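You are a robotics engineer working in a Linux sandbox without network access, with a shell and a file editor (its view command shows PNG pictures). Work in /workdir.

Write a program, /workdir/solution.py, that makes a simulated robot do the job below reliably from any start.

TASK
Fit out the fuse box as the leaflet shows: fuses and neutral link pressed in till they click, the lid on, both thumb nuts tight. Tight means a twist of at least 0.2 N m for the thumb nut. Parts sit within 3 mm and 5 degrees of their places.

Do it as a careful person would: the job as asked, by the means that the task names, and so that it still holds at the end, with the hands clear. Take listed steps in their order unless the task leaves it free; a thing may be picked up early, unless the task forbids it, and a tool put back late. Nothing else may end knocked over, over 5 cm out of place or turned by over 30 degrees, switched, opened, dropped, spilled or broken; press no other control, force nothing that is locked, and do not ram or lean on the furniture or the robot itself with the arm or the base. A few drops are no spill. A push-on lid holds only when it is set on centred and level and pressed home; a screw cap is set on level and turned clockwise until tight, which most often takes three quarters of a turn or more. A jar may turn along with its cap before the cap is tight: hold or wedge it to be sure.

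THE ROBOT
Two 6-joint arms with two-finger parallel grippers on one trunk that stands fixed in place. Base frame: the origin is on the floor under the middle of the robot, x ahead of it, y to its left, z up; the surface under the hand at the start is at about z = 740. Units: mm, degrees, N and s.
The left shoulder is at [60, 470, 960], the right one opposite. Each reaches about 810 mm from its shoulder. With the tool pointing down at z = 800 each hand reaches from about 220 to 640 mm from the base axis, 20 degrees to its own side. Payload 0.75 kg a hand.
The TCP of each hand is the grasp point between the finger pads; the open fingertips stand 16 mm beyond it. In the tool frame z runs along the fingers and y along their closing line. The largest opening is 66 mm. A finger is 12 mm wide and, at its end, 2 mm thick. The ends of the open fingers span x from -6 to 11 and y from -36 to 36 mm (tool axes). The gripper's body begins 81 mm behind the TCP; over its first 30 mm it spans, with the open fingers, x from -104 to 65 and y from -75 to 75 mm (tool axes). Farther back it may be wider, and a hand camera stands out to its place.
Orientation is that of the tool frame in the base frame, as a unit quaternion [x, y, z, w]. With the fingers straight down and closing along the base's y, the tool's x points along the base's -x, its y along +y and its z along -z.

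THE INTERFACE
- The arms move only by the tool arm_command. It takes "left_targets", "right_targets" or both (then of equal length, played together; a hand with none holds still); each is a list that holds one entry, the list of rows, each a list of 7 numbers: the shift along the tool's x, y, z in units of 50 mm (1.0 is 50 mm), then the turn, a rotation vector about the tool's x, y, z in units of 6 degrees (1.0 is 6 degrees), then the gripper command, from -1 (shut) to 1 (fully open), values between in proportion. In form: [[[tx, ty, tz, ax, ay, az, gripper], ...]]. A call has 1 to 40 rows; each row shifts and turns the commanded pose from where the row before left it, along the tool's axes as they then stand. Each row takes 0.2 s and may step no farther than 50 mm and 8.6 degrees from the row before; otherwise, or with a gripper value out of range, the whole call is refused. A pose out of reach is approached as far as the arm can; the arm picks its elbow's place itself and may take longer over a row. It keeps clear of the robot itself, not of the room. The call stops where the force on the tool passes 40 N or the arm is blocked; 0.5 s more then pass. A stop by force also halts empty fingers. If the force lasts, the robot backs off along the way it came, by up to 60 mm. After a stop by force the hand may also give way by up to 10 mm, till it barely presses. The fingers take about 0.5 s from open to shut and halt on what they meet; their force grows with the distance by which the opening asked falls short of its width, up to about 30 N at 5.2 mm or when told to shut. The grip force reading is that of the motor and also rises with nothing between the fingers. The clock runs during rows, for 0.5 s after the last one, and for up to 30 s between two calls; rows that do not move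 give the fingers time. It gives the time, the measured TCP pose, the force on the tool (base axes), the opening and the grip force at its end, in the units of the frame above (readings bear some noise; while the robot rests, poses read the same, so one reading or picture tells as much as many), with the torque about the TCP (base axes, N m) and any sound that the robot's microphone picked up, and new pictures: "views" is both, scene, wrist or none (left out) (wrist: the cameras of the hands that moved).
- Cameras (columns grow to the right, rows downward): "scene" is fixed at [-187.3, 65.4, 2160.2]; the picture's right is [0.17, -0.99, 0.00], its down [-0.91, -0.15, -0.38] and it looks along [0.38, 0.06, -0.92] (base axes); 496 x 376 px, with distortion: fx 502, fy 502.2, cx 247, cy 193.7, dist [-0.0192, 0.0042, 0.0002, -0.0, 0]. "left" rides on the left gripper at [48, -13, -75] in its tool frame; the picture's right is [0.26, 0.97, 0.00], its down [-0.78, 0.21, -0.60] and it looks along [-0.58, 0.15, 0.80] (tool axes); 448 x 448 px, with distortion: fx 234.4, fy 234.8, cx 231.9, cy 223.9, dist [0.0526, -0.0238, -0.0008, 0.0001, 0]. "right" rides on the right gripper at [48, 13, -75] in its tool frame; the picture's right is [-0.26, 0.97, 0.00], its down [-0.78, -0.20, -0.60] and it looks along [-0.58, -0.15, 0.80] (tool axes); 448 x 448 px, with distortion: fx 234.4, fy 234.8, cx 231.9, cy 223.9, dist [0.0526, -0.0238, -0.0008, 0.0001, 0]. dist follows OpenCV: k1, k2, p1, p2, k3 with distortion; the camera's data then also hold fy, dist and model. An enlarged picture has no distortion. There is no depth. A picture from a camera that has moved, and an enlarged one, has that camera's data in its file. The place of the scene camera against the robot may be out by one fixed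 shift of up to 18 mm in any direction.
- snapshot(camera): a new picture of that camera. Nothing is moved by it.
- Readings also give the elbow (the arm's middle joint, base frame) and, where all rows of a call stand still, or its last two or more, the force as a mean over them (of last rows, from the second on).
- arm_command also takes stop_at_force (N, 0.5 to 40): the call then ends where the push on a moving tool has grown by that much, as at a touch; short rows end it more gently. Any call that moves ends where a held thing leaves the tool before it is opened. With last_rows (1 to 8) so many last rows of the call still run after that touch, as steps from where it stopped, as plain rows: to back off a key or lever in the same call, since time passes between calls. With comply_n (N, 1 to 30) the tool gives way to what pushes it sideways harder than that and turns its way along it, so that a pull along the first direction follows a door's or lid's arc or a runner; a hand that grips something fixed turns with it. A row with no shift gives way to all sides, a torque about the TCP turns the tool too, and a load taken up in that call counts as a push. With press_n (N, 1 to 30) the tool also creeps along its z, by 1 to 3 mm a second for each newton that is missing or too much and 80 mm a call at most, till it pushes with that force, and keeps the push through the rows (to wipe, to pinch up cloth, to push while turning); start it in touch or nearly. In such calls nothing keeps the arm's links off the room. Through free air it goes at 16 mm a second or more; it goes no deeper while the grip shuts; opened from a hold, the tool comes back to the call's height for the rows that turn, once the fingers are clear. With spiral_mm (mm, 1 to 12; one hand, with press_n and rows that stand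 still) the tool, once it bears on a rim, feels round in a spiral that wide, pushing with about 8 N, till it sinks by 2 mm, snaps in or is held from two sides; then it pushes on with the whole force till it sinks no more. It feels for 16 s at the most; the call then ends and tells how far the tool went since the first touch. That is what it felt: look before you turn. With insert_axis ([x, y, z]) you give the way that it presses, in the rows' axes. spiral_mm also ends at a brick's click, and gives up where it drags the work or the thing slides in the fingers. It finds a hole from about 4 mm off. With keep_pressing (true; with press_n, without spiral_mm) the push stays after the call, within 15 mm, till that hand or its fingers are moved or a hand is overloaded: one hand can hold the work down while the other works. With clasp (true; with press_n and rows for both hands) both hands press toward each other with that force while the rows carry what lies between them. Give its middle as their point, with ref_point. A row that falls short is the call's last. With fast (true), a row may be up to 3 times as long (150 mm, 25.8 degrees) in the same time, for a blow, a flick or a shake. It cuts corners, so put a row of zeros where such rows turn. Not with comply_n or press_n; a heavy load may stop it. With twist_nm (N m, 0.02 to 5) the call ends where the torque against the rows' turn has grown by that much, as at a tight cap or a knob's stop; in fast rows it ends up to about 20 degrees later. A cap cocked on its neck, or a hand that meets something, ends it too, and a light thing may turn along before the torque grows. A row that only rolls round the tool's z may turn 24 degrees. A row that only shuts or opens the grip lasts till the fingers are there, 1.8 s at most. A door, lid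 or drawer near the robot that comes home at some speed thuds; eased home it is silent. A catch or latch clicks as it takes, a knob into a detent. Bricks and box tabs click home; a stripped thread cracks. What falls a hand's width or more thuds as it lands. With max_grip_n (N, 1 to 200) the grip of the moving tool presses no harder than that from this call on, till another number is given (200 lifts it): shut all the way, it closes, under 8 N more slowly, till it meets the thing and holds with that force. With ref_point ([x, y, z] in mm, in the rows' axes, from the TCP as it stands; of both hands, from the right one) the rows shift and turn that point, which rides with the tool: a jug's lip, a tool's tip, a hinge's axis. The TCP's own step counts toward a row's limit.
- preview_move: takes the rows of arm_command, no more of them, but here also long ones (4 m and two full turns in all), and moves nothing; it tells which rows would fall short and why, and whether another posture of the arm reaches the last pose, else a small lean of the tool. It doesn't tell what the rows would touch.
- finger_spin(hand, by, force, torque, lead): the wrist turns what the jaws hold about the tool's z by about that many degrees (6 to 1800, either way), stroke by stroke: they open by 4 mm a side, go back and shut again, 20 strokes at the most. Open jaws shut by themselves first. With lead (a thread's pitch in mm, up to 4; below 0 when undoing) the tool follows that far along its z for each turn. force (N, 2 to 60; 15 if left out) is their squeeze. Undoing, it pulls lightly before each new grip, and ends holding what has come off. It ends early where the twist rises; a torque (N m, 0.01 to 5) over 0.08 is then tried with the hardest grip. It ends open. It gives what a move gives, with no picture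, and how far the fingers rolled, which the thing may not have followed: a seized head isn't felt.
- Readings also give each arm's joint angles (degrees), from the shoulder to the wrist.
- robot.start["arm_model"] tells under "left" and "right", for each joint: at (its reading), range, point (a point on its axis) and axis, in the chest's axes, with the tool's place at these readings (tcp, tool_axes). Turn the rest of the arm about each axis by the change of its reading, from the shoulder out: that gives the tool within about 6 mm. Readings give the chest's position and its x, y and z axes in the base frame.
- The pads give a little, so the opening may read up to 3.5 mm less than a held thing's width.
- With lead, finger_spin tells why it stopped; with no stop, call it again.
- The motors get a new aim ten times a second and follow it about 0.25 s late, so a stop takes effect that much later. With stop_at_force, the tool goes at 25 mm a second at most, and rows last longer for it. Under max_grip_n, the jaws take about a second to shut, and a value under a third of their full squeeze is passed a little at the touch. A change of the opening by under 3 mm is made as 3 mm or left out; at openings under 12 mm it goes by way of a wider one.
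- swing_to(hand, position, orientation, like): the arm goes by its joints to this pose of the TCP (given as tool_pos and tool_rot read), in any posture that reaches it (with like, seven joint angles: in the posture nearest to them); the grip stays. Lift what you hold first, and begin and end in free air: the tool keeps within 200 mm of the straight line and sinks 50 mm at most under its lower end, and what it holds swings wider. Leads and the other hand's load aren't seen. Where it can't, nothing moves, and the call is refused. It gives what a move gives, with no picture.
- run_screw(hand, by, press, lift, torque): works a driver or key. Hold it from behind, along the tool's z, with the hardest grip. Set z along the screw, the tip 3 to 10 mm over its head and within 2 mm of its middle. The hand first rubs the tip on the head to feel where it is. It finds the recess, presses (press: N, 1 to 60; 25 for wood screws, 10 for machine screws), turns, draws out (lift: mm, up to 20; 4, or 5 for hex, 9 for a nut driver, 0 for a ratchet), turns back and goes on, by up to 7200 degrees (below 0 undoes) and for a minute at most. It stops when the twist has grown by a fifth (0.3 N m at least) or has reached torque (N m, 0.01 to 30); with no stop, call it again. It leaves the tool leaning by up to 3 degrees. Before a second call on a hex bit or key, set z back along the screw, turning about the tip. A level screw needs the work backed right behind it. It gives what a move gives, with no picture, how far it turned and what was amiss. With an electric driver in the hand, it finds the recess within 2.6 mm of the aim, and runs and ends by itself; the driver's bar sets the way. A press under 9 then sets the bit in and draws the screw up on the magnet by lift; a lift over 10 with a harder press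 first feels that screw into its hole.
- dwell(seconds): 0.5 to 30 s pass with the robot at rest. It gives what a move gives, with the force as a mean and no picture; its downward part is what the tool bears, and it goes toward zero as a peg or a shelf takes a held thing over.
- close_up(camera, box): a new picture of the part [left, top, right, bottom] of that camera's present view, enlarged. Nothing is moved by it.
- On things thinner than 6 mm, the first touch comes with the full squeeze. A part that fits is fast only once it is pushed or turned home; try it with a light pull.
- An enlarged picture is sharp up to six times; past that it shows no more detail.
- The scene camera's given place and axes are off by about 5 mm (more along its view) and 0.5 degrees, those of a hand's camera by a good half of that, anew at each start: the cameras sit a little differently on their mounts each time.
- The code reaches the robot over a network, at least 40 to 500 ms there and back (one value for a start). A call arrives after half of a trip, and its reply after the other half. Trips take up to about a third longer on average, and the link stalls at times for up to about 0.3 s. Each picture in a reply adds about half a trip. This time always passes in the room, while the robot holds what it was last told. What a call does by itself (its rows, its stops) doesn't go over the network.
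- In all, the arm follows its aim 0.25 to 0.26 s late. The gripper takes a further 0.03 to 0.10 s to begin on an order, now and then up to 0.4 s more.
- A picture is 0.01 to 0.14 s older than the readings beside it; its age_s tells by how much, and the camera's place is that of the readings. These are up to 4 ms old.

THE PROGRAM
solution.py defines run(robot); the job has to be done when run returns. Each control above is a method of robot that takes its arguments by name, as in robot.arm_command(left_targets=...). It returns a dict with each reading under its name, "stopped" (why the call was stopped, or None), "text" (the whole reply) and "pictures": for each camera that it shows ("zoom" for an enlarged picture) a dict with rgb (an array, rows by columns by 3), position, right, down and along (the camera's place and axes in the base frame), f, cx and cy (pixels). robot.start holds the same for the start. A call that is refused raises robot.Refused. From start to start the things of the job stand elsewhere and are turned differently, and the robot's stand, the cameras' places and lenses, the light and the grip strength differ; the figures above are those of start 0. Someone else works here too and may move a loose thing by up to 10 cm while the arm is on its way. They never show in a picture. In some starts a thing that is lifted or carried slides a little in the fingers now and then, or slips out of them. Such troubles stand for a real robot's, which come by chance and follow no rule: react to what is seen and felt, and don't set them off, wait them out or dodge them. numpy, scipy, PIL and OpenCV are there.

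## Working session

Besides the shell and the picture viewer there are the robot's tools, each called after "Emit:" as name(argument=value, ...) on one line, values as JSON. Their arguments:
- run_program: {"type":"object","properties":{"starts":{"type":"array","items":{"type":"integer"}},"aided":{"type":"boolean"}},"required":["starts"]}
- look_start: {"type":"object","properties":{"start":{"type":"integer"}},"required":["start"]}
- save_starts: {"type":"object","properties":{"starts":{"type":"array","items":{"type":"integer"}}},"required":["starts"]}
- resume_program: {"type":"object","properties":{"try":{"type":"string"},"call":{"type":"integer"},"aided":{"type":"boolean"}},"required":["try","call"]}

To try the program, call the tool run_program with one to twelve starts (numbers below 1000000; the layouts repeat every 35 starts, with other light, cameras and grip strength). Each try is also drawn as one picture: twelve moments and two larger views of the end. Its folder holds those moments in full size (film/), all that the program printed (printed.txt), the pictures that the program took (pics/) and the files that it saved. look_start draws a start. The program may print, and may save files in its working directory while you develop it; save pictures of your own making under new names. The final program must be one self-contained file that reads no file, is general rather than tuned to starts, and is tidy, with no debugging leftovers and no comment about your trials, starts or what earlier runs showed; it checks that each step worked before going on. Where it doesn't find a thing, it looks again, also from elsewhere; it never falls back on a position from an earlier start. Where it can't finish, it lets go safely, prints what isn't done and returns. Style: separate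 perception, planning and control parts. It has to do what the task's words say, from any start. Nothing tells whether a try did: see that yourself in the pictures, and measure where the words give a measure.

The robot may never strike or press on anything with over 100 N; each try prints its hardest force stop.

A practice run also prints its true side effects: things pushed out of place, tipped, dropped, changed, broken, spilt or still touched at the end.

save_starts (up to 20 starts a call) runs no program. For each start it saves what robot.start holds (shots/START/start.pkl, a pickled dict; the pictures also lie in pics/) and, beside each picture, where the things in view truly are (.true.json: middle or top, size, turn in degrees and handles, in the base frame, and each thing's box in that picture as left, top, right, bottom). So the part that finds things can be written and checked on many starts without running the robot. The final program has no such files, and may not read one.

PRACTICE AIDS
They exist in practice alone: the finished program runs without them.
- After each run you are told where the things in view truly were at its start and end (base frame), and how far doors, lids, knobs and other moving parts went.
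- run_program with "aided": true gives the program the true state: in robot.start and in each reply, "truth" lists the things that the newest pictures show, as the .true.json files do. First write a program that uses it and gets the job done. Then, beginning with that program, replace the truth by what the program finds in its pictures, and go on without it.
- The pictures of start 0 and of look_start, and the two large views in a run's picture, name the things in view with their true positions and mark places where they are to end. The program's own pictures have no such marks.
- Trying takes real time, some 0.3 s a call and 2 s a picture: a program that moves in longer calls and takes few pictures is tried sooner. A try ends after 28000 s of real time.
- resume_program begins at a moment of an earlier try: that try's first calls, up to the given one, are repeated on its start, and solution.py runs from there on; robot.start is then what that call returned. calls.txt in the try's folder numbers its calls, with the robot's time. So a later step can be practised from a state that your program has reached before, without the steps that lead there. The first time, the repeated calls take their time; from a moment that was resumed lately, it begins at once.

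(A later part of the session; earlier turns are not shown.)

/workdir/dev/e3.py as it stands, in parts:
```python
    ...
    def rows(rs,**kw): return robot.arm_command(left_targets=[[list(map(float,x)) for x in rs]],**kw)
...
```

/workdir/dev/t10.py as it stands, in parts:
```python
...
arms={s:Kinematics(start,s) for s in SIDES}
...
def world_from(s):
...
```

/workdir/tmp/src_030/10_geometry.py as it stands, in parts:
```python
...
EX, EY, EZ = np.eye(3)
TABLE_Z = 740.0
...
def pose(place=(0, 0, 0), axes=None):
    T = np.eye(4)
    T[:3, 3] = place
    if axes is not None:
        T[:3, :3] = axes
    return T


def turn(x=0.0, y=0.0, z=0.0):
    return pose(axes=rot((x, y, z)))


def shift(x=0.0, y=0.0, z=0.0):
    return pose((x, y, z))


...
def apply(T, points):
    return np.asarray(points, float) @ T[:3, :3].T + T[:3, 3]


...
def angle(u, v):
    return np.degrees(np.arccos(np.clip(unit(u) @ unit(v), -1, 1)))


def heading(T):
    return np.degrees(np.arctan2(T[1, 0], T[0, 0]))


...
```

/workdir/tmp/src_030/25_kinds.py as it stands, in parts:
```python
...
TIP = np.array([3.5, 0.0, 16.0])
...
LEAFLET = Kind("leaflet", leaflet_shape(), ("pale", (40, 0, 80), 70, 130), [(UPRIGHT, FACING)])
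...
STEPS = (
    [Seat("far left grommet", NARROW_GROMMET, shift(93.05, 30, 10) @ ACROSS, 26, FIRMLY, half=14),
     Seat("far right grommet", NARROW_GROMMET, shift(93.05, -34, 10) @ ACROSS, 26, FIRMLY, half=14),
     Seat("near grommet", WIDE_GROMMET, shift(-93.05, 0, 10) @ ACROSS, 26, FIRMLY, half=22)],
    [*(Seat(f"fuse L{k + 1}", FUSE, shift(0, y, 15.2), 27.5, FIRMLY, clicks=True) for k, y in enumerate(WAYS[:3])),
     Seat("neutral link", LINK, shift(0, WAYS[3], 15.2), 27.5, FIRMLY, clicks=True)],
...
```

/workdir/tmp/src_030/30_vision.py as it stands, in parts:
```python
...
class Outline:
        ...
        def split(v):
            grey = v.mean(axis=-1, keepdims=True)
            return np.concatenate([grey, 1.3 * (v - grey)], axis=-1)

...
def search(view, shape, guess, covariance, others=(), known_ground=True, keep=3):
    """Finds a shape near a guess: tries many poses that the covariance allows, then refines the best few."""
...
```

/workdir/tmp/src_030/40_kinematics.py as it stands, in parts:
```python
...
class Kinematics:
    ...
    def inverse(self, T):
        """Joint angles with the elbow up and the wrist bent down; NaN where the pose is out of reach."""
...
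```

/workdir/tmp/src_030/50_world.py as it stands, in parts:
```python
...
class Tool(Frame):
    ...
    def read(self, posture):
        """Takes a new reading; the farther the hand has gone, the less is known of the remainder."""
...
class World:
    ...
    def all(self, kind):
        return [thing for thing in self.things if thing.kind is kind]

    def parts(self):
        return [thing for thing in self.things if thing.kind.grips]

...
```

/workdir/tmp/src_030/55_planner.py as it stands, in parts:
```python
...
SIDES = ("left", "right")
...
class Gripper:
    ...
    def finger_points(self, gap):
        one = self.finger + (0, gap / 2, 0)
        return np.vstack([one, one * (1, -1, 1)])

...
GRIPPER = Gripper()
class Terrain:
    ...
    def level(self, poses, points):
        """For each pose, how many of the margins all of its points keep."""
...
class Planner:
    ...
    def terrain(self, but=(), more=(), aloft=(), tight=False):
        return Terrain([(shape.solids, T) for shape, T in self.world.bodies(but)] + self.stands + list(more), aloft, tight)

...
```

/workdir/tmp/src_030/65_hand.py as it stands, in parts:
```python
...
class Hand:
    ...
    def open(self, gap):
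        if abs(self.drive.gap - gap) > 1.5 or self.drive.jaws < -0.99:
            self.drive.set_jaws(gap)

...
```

View /workdir/tmp/a.png

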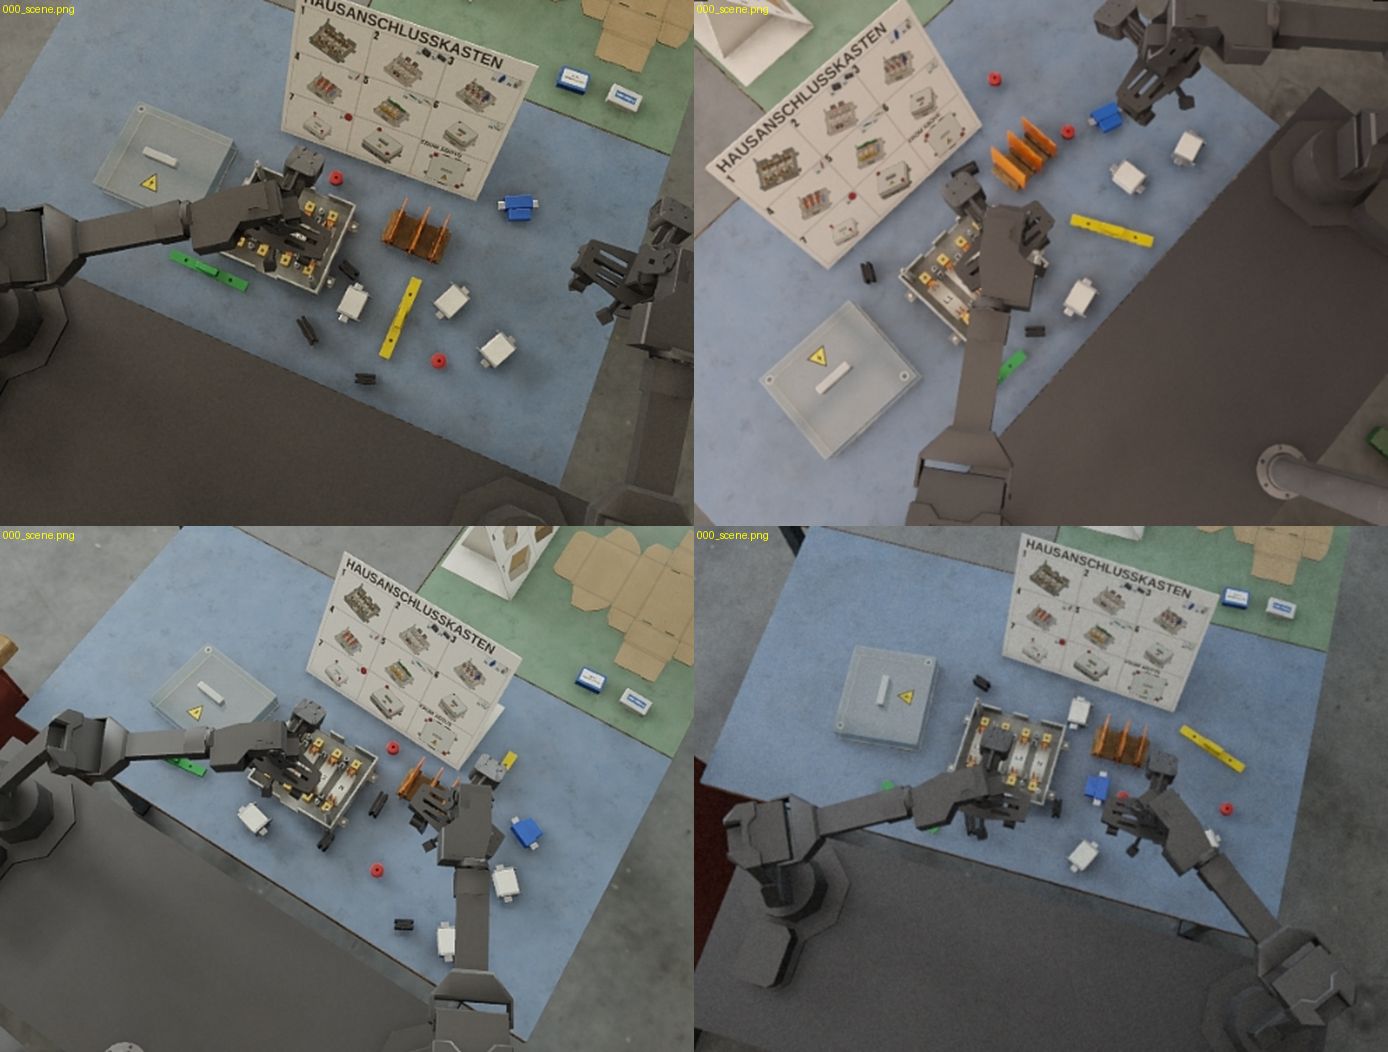

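```bash
cd /workdir/dev; cat > why.py <<'EOF'
from t10 import *
def why(P,side,tools,gaps,terrain,labels,top=6,rise=40):
    arm=P.arms[side]; q=arm.inverse(tools); rows=[]
    for T,qq,g,lab in zip(tools,q,gaps,labels):
        if abs(T[2,1])>0.2 or T[2,2]>-0.2: continue
        w=T[:3,3]-arm.hand*T[:3,2]-arm.shoulder; d=np.linalg.norm(w)
        over=max(0,d-598)+(0 if not np.isfinite(qq[1]) else 5*max(0,qq[1]-66.5))
        def depth(pts):
            p=apply(shift(*-terrain.CORNER,-TABLE_Z)@T,pts); h=terrain.heights[(p[:,0]+.5).astype(int),(p[:,1]+.5).astype(int)]
            k=np.argmax(h-p[:,2]); return (h-p[:,2])[k],h[k]
        b=depth(GRIPPER.body); f=depth(GRIPPER.finger_points(g))
        rows.append((over+max(0,b[0]+6)+max(0,f[0]+2),f"{side[0]} {lab} lean {angle(T[:3,2],-EZ):.0f} wrist {d:.0f} q {np.round(qq)} rise {np.isfinite(arm.inverse(shift(z=rise)@T)[2])} body {b[0]:.0f}(h{b[1]}) L{terrain.level(T,GRIPPER.body)[0]} finger {f[0]:.0f}(h{f[1]}) L{terrain.level(T,GRIPPER.finger_points(g))[0]}"))
    for r in sorted(rows)[:top]: print('   %.0f'%r[0],r[1])
def pick(W,t,but=(),top=4):
    P=Planner(W,arms); ter=P.terrain([t,*but]); m=apply(t.pose,t.shape.centre); print('PICK',t.kind.name,m,'yaw %.0f'%heading(t.pose))
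    for side in SIDES:
        it=[(shift(*m)@turn(z=s)@shift(*-m)@t.pose@g.pose,g.to_take,f'w{g.width} sk{s} tip{apply(g.pose,TIP).round()}') for s in (0,-14,14) for g in t.kind.grips]
        why(P,side,np.array([i[0] for i in it]),[i[1] for i in it],ter,[i[2] for i in it],top)
def fit(W,seat,top=4):
    P=Planner(W,arms); ter=P.terrain(); print('FIT',seat.name,(W.box.pose@seat.pose)[:3,3])
    for side in SIDES:
        it=[(W.box.pose@seat.pose@tw@g.pose,g.to_leave,f'w{g.width} tip{apply(g.pose,TIP).round()}') for tw in seat.kind.twins for g in seat.kind.grips if g.fits]
        why(P,side,np.array([i[0] for i in it]),[i[1] for i in it],ter,[i[2] for i in it],top)
def near(W,x,y): return min(W.parts(),key=lambda t:np.linalg.norm(apply(t.pose,t.shape.centre)[:2]-(x,y)))
SEATS={s.name:s for s in sum(STEPS,[])}
if __name__=='__main__':
    print(arms['left'].range.tolist(),arms['left'].upper,arms['left'].fore,arms['left'].hand)
    for s,x,y in((21,559,55),(25,579,-33),(30,612,22),(27,613,-67)):
        W=world_from(s); print(s,'leaflet',W.all(LEAFLET)[0].known,W.all(LEAFLET)[0].pose[:3,3]); pick(W,near(W,x,y),top=3)
    for n in('far left grommet','far right grommet','far thumb nut'): fit(W,SEATS[n],3)
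EOF
OMP_NUM_THREADS=1 python3 why.py; grep -n -A12 "def leaflet_shape" ../src/*.py | head -20
```

```text
[[-175.0, 175.0], [-104.0, 70.0], [2.0, 178.0], [-175.0, 175.0], [-105.0, 126.0], [-175.0, 175.0]] 305.89418104959105 299.98923314012455 199.72766458355235
21 leaflet True [621.06  -7.35 740.  ]
PICK thumb nut [559.    55.   750.05] yaw -118
   0 l w27.0 sk-14 tip[ 0.  0. 10.] lean 15 wrist 590 q [ 40.  66.  38.   1.  61. 177.] rise True body -45(h43) L5 finger -2(h36) L0
   0 l w27.0 sk-14 tip[ 0.  0. 10.] lean 30 wrist 559 q [ 45.  58.  57. -24.  42.  48.] rise True body -24(h43) L3 finger -3(h36) L1
   0 l w27.0 sk-14 tip[ 0.  0. 10.] lean 30 wrist 563 q [ 34.  60.  54.  26.  45. -53.] rise True body -38(h36) L5 finger -7(h0) L2
   18 r w27.0 sk14 tip[ 0.  0. 10.] lean 45 wrist 572 q [  47.   66.   50.   -1.   20. -178.] rise True body -10(h0) L3 finger 16(h36) L0
   18 r w27.0 sk14 tip[ 0.  0. 10.] lean 30 wrist 614 q [47. nan nan nan nan nan] rise False body -33(h36) L3 finger 0(h36) L0
   18 r w27.0 sk-14 tip[ 0.  0. 10.] lean 45 wrist 572 q [ 46.  66.  50.   4.  20. 175.] rise True body -10(h0) L2 finger 16(h36) L0
25 leaflet True [632.01  78.68 740.  ]
PICK wide grommet [579.   -33.   752.75] yaw -108
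   3 l w54 sk-14 tip[ 0.  0. 13.] lean 45 wrist 579 q [ 47.  67.  45. -25.  26.  34.] rise True body -5(h36) L0 finger -8(h0) L3
   10 l w54 sk-14 tip[ 0.  0. 13.] lean 50 wrist 568 q [ 48.  65.  52. -41.  18.  50.] rise True body 4(h30) L0 finger -8(h0) L3
   21 l w54 sk14 tip[ 0.  0. 13.] lean 50 wrist 611 q [54. nan nan nan nan nan] rise False body 1(h36) L0 finger -1(h36) L0
   8 r w17.9 sk-14 tip[ 0.  0. 18.] lean 30 wrist 579 q [ 37.  63.  45.  15.  44. -29.] rise True body 2(h72) L0 finger -15(h0) L3
   10 r w17.9 sk0 tip[ 0.  0. 18.] lean 30 wrist 592 q [ 35.  68.  36.  22.  54. -47.] rise True body -2(h72) L1 finger -15(h0) L3
   13 r w54 sk14 tip[ 0.  0. 13.] lean 50 wrist 576 q [ 52.  67.  47. -57.  48.  89.] rise True body 1(h36) L0 finger -1(h36) L0
30 leaflet False [0. 0. 0.]
PICK fuse [612.   22.  754.5] yaw -179
   15 l w39.6 sk0 tip[-6.  4. 20.] lean 45 wrist 613 q [48. nan nan nan nan nan] rise False body -9(h72) L1 finger -13(h36) L1
   18 l w39.6 sk0 tip[-6.  4. 20.] lean 45 wrist 610 q [48. nan nan nan nan nan] rise False body -1(h72) L1 finger -1(h36) L0
   19 l w39.6 sk0 tip[-6.  4. 20.] lean 40 wrist 617 q [48. nan nan nan nan nan] rise False body -8(h72) L1 finger -14(h0) L1
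   33 r w39.6 sk0 tip[-7.  5. 20.] lean 50 wrist 629 q [51. nan nan nan nan nan] rise False body -4(h72) L1 finger -11(h36) L1
   38 r w39.6 sk0 tip[-6.  4. 20.] lean 45 wrist 636 q [50. nan nan nan nan nan] rise False body -9(h72) L1 finger -13(h36) L1
   41 r w39.6 sk0 tip[-6.  4. 20.] lean 45 wrist 633 q [50. nan nan nan nan nan] rise False body -1(h72) L1 finger -1(h36) L0
27 leaflet True [662.23  -3.3  740.  ]
PICK thumb nut [613.   -67.   750.05] yaw 91
   37 l w27.0 sk-14 tip[ 0.  0. 10.] lean 45 wrist 623 q [44. nan nan nan nan nan] rise False body 3(h30) L0 finger 0(h36) L0
   38 l w27.0 sk14 tip[ 0.  0. 10.] lean 45 wrist 623 q [44. nan nan nan nan nan] rise False body -2(h30) L0 finger 7(h36) L0
   43 l w27.0 sk0 tip[ 0.  0. 10.] lean 45 wrist 625 q [48. nan nan nan nan nan] rise False body 9(h42) L0 finger -5(h0) L1
   0 r w27.0 sk-14 tip[ 0.  0. 10.] lean 30 wrist 582 q [ 34.  65.  44.   9.  43. -18.] rise True body -7(h72) L0 finger -7(h0) L1
   0 r w27.0 sk-14 tip[ 0.  0. 10.] lean 30 wrist 586 q [ 39.  66.  41. -15.  46.  30.] rise True body -20(h72) L3 finger -7(h0) L1
   2 r w27.0 sk14 tip[ 0.  0. 10.] lean 30 wrist 588 q [ 40.  67.  39. -17.  47.  33.] rise True body -7(h72) L3 finger -7(h0) L1
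FIT far left grommet [566.05  80.   750.  ]
   3 l w17.9 tip[ 0.  0. 18.] lean 20 wrist 595 q [ 32.  67.  33.  18.  70. 117.] rise True body -17(h97) L3 finger -19(h85) L3
   3 l w17.9 tip[ 0.  0. 18.] lean 20 wrist 595 q [ 32.  67.  33.  18.  70. 117.] rise True body -17(h97) L3 finger -19(h85) L3
   4 l w17.9 tip[ 0.  0. 18.] lean 30 wrist 581 q [ 29.  63.  44.  30.  61. -73.] rise True body -4(h85) L0 finger 0(h85) L0
   41 r w17.9 tip[ 0.  0. 18.] lean 50 wrist 639 q [37. nan nan nan nan nan] rise False body -6(h30) L0 finger -16(h30) L2
   41 r w17.9 tip[ 0.  0. 18.] lean 50 wrist 639 q [37. nan nan nan nan nan] rise False body -6(h30) L0 finger -16(h30) L2
   45 r w17.9 tip[ 7.  0. 17.] lean 42 wrist 643 q [38. nan nan nan nan nan] rise False body -15(h36) L3 finger -14(h30) L3
FIT far right grommet [566.05  16.   750.  ]
   8 l w17.9 tip[ 0.  0. 18.] lean 35 wrist 606 q [33. nan nan nan nan nan] rise False body -32(h30) L3 finger -18(h6) L2
   8 l w17.9 tip[ 0.  0. 18.] lean 35 wrist 606 q [33. nan nan nan nan nan] rise False body -32(h30) L3 finger -18(h6) L2
   10 l w17.9 tip[ 7.  0. 17.] lean 36 wrist 608 q [34. nan nan nan nan nan] rise False body -52(h30) L4 finger -17(h6) L2
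   11 r w17.9 tip[ 7.  0. 17.] lean 42 wrist 609 q [34. nan nan nan nan nan] rise False body -49(h0) L5 finger -16(h30) L3
   11 r w17.9 tip[-7.  0. 17.] lean 42 wrist 609 q [34. nan nan nan nan nan] rise False body -49(h0) L5 finger -16(h30) L3
   18 r w17.9 tip[ 0.  0. 18.] lean 40 wrist 616 q [35. nan nan nan nan nan] rise False body -42(h36) L5 finger -18(h6) L3
FIT far thumb nut [553.  140.  829.9]
   2 l w27.0 tip[ 2. -3.  5.] lean 0 wrist 600 q [  34.   62.   27.   -0.   91. -116.] rise False body -131(h54) L5 finger -59(h36) L3
   2 l w27.0 tip[ 2. -3.  5.] lean 0 wrist 600 q [  34.   62.   27.   -0.   91. -146.] rise False body -131(h54) L5 finger -63(h36) L3
   2 l w27.0 tip[ 2. -3.  5.] lean 0 wrist 600 q [  34.   62.   27.   -0.   91. -176.] rise False body -131(h54) L5 finger -59(h36) L3
   191 r w27.0 tip[ 2. -3.  5.] lean 0 wrist 789 q [51. nan nan nan nan nan] rise False body -100(h85) L5 finger -59(h36) L3
   191 r w27.0 tip[ 2. -3.  5.] lean 0 wrist 789 q [51. nan nan nan nan nan] rise False body -100(h85) L5 finger -59(h36) L4
   191 r w27.0 tip[ 2. -3.  5.] lean 0 wrist 789 q [51. nan nan nan nan nan] rise False body -100(h85) L5 finger -62(h36) L4
../src/20_shapes.py:131:def leaflet_shape():
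../src/20_shapes.py-132-    return Shape([Solid([(x + t, y, z) for x, z in ((0, 0), (134, 265)) for t in (0, 3) for y in (-210, 210)], WHITE)], 4.0)
```

```bash
cd /workdir; cat > dev/t47.py <<'EOF'
import glob,re,collections
D=collections.defaultdict(list)
for f in sorted(glob.glob('/workdir/runs/02[459]_*/dev.txt')):
    L=open(f).read().split('\n'); cur=None
    for i,l in enumerate(L):
        m=re.search(r'TAKE (\w+) ([a-z ]+)#\d+ \[(.*?)\] width ([\d.]+)',l)
        if m: cur=(m[2],float(m[4]),m[3])
        m=re.search(r' shut ([\d.]+)',l)
        if m and cur:
            D[cur[0].split()[-1],cur[1]].append((round(float(m[1])-cur[1],1),f.split('/')[3],l.split()[0])); cur=None
for k,v in sorted(D.items()):
    e=sorted(x[0] for x in v); med=e[len(e)//2]
    print(k,len(e),'min',e[0],'median',med,'high',[x for x in sorted(v) if x[0]>med+1.2][-5:])
EOF
python3 dev/t47.py; sed -n 40,147p dev/dry.py | cut -c1-200
```

```text
('cover', 11.4) 10 min -0.8 median -0.5 high [(7.3, '024_start15', '517')]
('cover', 43.4) 73 min -0.7 median -0.5 high []
('fuse', 28.2) 100 min -0.9 median -0.8 high []
('fuse', 39.6) 45 min -0.4 median -0.2 high [(2.4, '025_start52', '197'), (3.8, '024_start17', '275')]
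('fuse', 55.8) 102 min -0.7 median -0.4 high []
('grommet', 17.9) 111 min -2.1 median -1.7 high []
('grommet', 38.0) 8 min -2.5 median -2.2 high []
('grommet', 54.0) 6 min -3.2 median -2.7 high []
('lid', 15.0) 31 min 0.5 median 0.6 high []
('link', 13.6) 19 min -0.7 median -0.3 high []
('link', 43.6) 38 min -0.7 median -0.4 high [(5.2, '025_start50', '321')]
('link', 47.4) 13 min -0.4 median -0.2 high []
('link', 54.4) 1 min -1.1 median -1.1 high []
('nut', 20.0) 1 min -0.4 median -0.4 high []
('nut', 27.0) 114 min -3.2 median -2.0 high []
('partition', 3.0) 96 min -1.3 median -1.1 high []
def follow(d,path,pushes=None):
    S.calls+=1; path=np.asarray(path); S.rows+=len(path)+2
    lo,hi=d.kinematics.range.T
    if (path<lo).any() or (path>hi).any(): S.hits.append(f'{S.stage}:range {np.where((path<lo).any(0)|(path>hi).any(0))[0]}'); say('   HIT',S.hits[-1])
    check(d.side,np.vstack([path,(path[1:]+path[:-1])/2]),pushes is not None or S.stage in('lower','withdraw','press'))
    d.push=np.zeros(3) if pushes is None else np.array(pushes[-1],float)
    if not (d.push[2]>5 and S.stage=='catch_thread' or d.push[2]<-8):
        d.posture=path[-1]+S.rng.normal(size=6)*0.04
    d.tool=d.kinematics.forward(d.posture)
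    if d.push[2]<-25: d.clicks+=1
    for t in carried(d.side) if S.stage=='press' else ():
        box=S.truth[S.job.world.box]['pose']; P=true_pose(t)
        G=min((box@s.pose@tw for s in sum(STEPS,[]) if s.kind is t.kind for tw in t.kind.twins),key=lambda G:np.linalg.norm(between(P,G)))
        if np.linalg.norm(between(P,G))<4 and d.push[2]<0:
            d.posture=d.kinematics.inverse(G@inv(S.truth[t]['local']))-S.off[d.side]; d.tool=d.kinematics.forward(d.posture)
    for t in carried(d.side):
        if pushes is None and true_pose(t)[2,3]>775 and t.kind is not PARTITION and S.rng.random()<OPT.get('slip',0) and np.abs(true_pose(t)-S.truth[S.job.world.box]['pose'])[:2,3].max()>150:
            drop(t); d.gap=0.0; raise Trouble('held thing left the tool')
def roll(d,degrees,pace,**o):
    S.calls+=1; S.rows+=int(abs(degrees)/pace)+1
    if o.get('twist_nm')==0.1:
        S.strokes+=1
        if S.strokes%5==0: d.twist=0.5; return False
    d.posture=d.posture+np.r_[0,0,0,0,0,degrees*d.kinematics.sense]; d.tool=d.kinematics.forward(d.posture); return True
def set_jaws(d,gap,squeeze=FULL_SQUEEZE):
    S.calls+=1; S.rows+=5; d.jaws=float(np.clip(2*gap/FULL_GAP-1,-1,1)); T=true_tool(d.side)
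    if gap>0:
        for t in carried(d.side):
            P=true_pose(t); S.truth[t].update(hand=None,pose=P)
            box=S.truth[S.job.world.box]['pose']
            if np.abs(P-box)[:2,3].max()>110: S.truth[t]['pose']=t.kind.settled(P)
        d.gap=gap; return
    opening,d.gap=d.gap,0.0
    for t,o in S.truth.items():
        if not t.kind.grips: continue
        L=inv(T)@true_pose(t); P=apply(L,S.skin[t.kind]); P=P[(P[:,0]>-6)&(P[:,0]<12)&(P[:,2]<16)&(P[:,2]>-20)&(np.abs(P[:,1])<opening/2+2)]
        if len(P):
            if t.kind is NUT and t.seat is not None: d.gap=26.0; return
            g=min(t.kind.grips,key=lambda g:np.linalg.norm(between(inv(g.pose),L)*(1,1,1,.5,.5,.5)))
            e=between(inv(g.pose),L); say('   grip error',e)
            o.update(hand=d.side,local=nudge(inv(g.pose),e*(1,0,1,0,1,0))); d.gap=g.width-1.5; return
class Blank(View):
    def __init__(v,T,f=234.4,size=448):
        v.f=f; v.middle=np.array([231.4,223.4]); v.size=np.array([size,size]); v.pose=T
def picture(h):
    S.calls+=1; S.pics+=1; return Blank(h.camera.pose)
def match(W,view,camera,frame,shape,others,leeway=np.zeros((6,6))):
    guess,slopes=frame.seen_from(camera); own=slopes[:,frame.rows][:,:6]
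    cov=2.5*slopes@W.belief.covariance@slopes.T+own@leeway@own.T+spread(0.7,0.5)
    into=inv(true_cam(camera))
    if isinstance(frame,Thing):
        cands=[into@true_pose(t)@tw for t in S.truth if t.kind is frame.kind for tw in t.kind.twins]
    else: cands=[into@true_tool([s for s,h in S.job.hands.items() if h.tool is frame][0])]
    m=[between(guess,T)@np.linalg.solve(cov,between(guess,T)) for T in cands]; T=cands[int(np.argmin(m))]
    if getattr(frame,'kind',None) is NUT: T=T@turn(z=heading(inv(T)@guess))
    ok=min(m)<25 or getattr(frame,'kind',None) is NUT and np.linalg.norm(between(guess,T)[:3])<20
    others=[(o,inv(camera.pose)@P) for o,P in others]
    o=Outline(view,shape,T if ok else guess,others,200)
    if len(o)<8 or not ok: return Fit(guess,len(o),0.15)
    J=o.jacobian(T)
    S.seen.append((getattr(getattr(frame,'kind',None),'name','fingers'),len(o)))
    return Fit(T,len(o),0.8,J.T@J*min(0.5,60/len(o)),np.zeros(6))
def find_all(W,camera):
    used=[]
    for th in W.things:
        if th.known:
            k=min((t for t in S.truth if t.kind is th.kind),key=lambda t:np.linalg.norm((true_pose(t)-th.pose)[:3,3]))
            if np.linalg.norm((true_pose(k)-th.pose)[:3,3])<25: used.append(k)
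            elif th.parent is None: th.known=False
    for th in W.things:
        if not th.known and th.kind is not PARTITION:
            for k in S.truth:
                if k.kind is th.kind and k not in used and not S.truth[k]['hand']:
                    used.append(k); W.spot(th,camera,inv(camera.pose)@nudge(true_pose(k),np.r_[S.bias+S.rng.normal(size=3)*(.7,.7,0),0,0,S.rng.normal()*1.5])); break
def survey(job):
    W=job.world
    for h in job.hands.values(): job.park(h)
    S.calls+=12; S.pics+=12
    if W.table is None: W.overhead.put(None,pose((-187,65,2160),np.c_[-EY,-EX,-EZ]),spread(12,0.5))
    find_all(W,W.overhead); W.table=S.table
def recognise(W,view,camera,thing,hands,fit):
    if fit.support>SURE: return False
    for k in S.truth:
        if k.kind is thing.kind and np.linalg.norm((true_pose(k)-thing.pose)[:2,3])<90 and not any(o is not thing and o.known and np.linalg.norm((o.pose-true_pose(k))[:3,3])<15 for o in W.things):
            W.spot(thing,camera,inv(true_cam(camera))@true_pose(k)); return True
    return False
def synced(fn):
    def w(d,*a,**k):
        try: return fn(d,*a,**k)
        finally: S.job.hands[d.side].tool.read(d.posture)
    return w
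follow,roll,set_jaws=map(synced,(follow,roll,set_jaws))
Drive.follow,Drive.roll,Drive.set_jaws,Hand.picture,World.match,Job.survey,World.recognise=follow,roll,set_jaws,picture,match,survey,recognise
def staged(cls,n):
    fn=getattr(cls,n)
    def w(*a,**k):
        old=S.stage; S.stage=n; S.depth+=1
        if n not in('lower','withdraw','go_above','park'): say(' '*S.depth+n,*[getattr(x,'side',None) or getattr(x,'name',None) or getattr(getattr(x,'kind',None),'name','') for x in a[1:]])
        if n in('take','hand_over','survey'): S.count[n]=S.count.get(n,0)+1
        try: return fn(*a,**k)
        finally: S.stage=old; S.depth-=1
    setattr(cls,n,w)
for n in 'take put_down hand_over enter press catch_thread screw_down tighten withdraw park go_above watch calibrate recover survey let_go'.split():
    if hasattr(Job,n): staged(Job,n)
staged(Hand,'lower')
def _print(*a):
    if ':' in a[0]: S.notes.append(a[0])
    say(*a)
```

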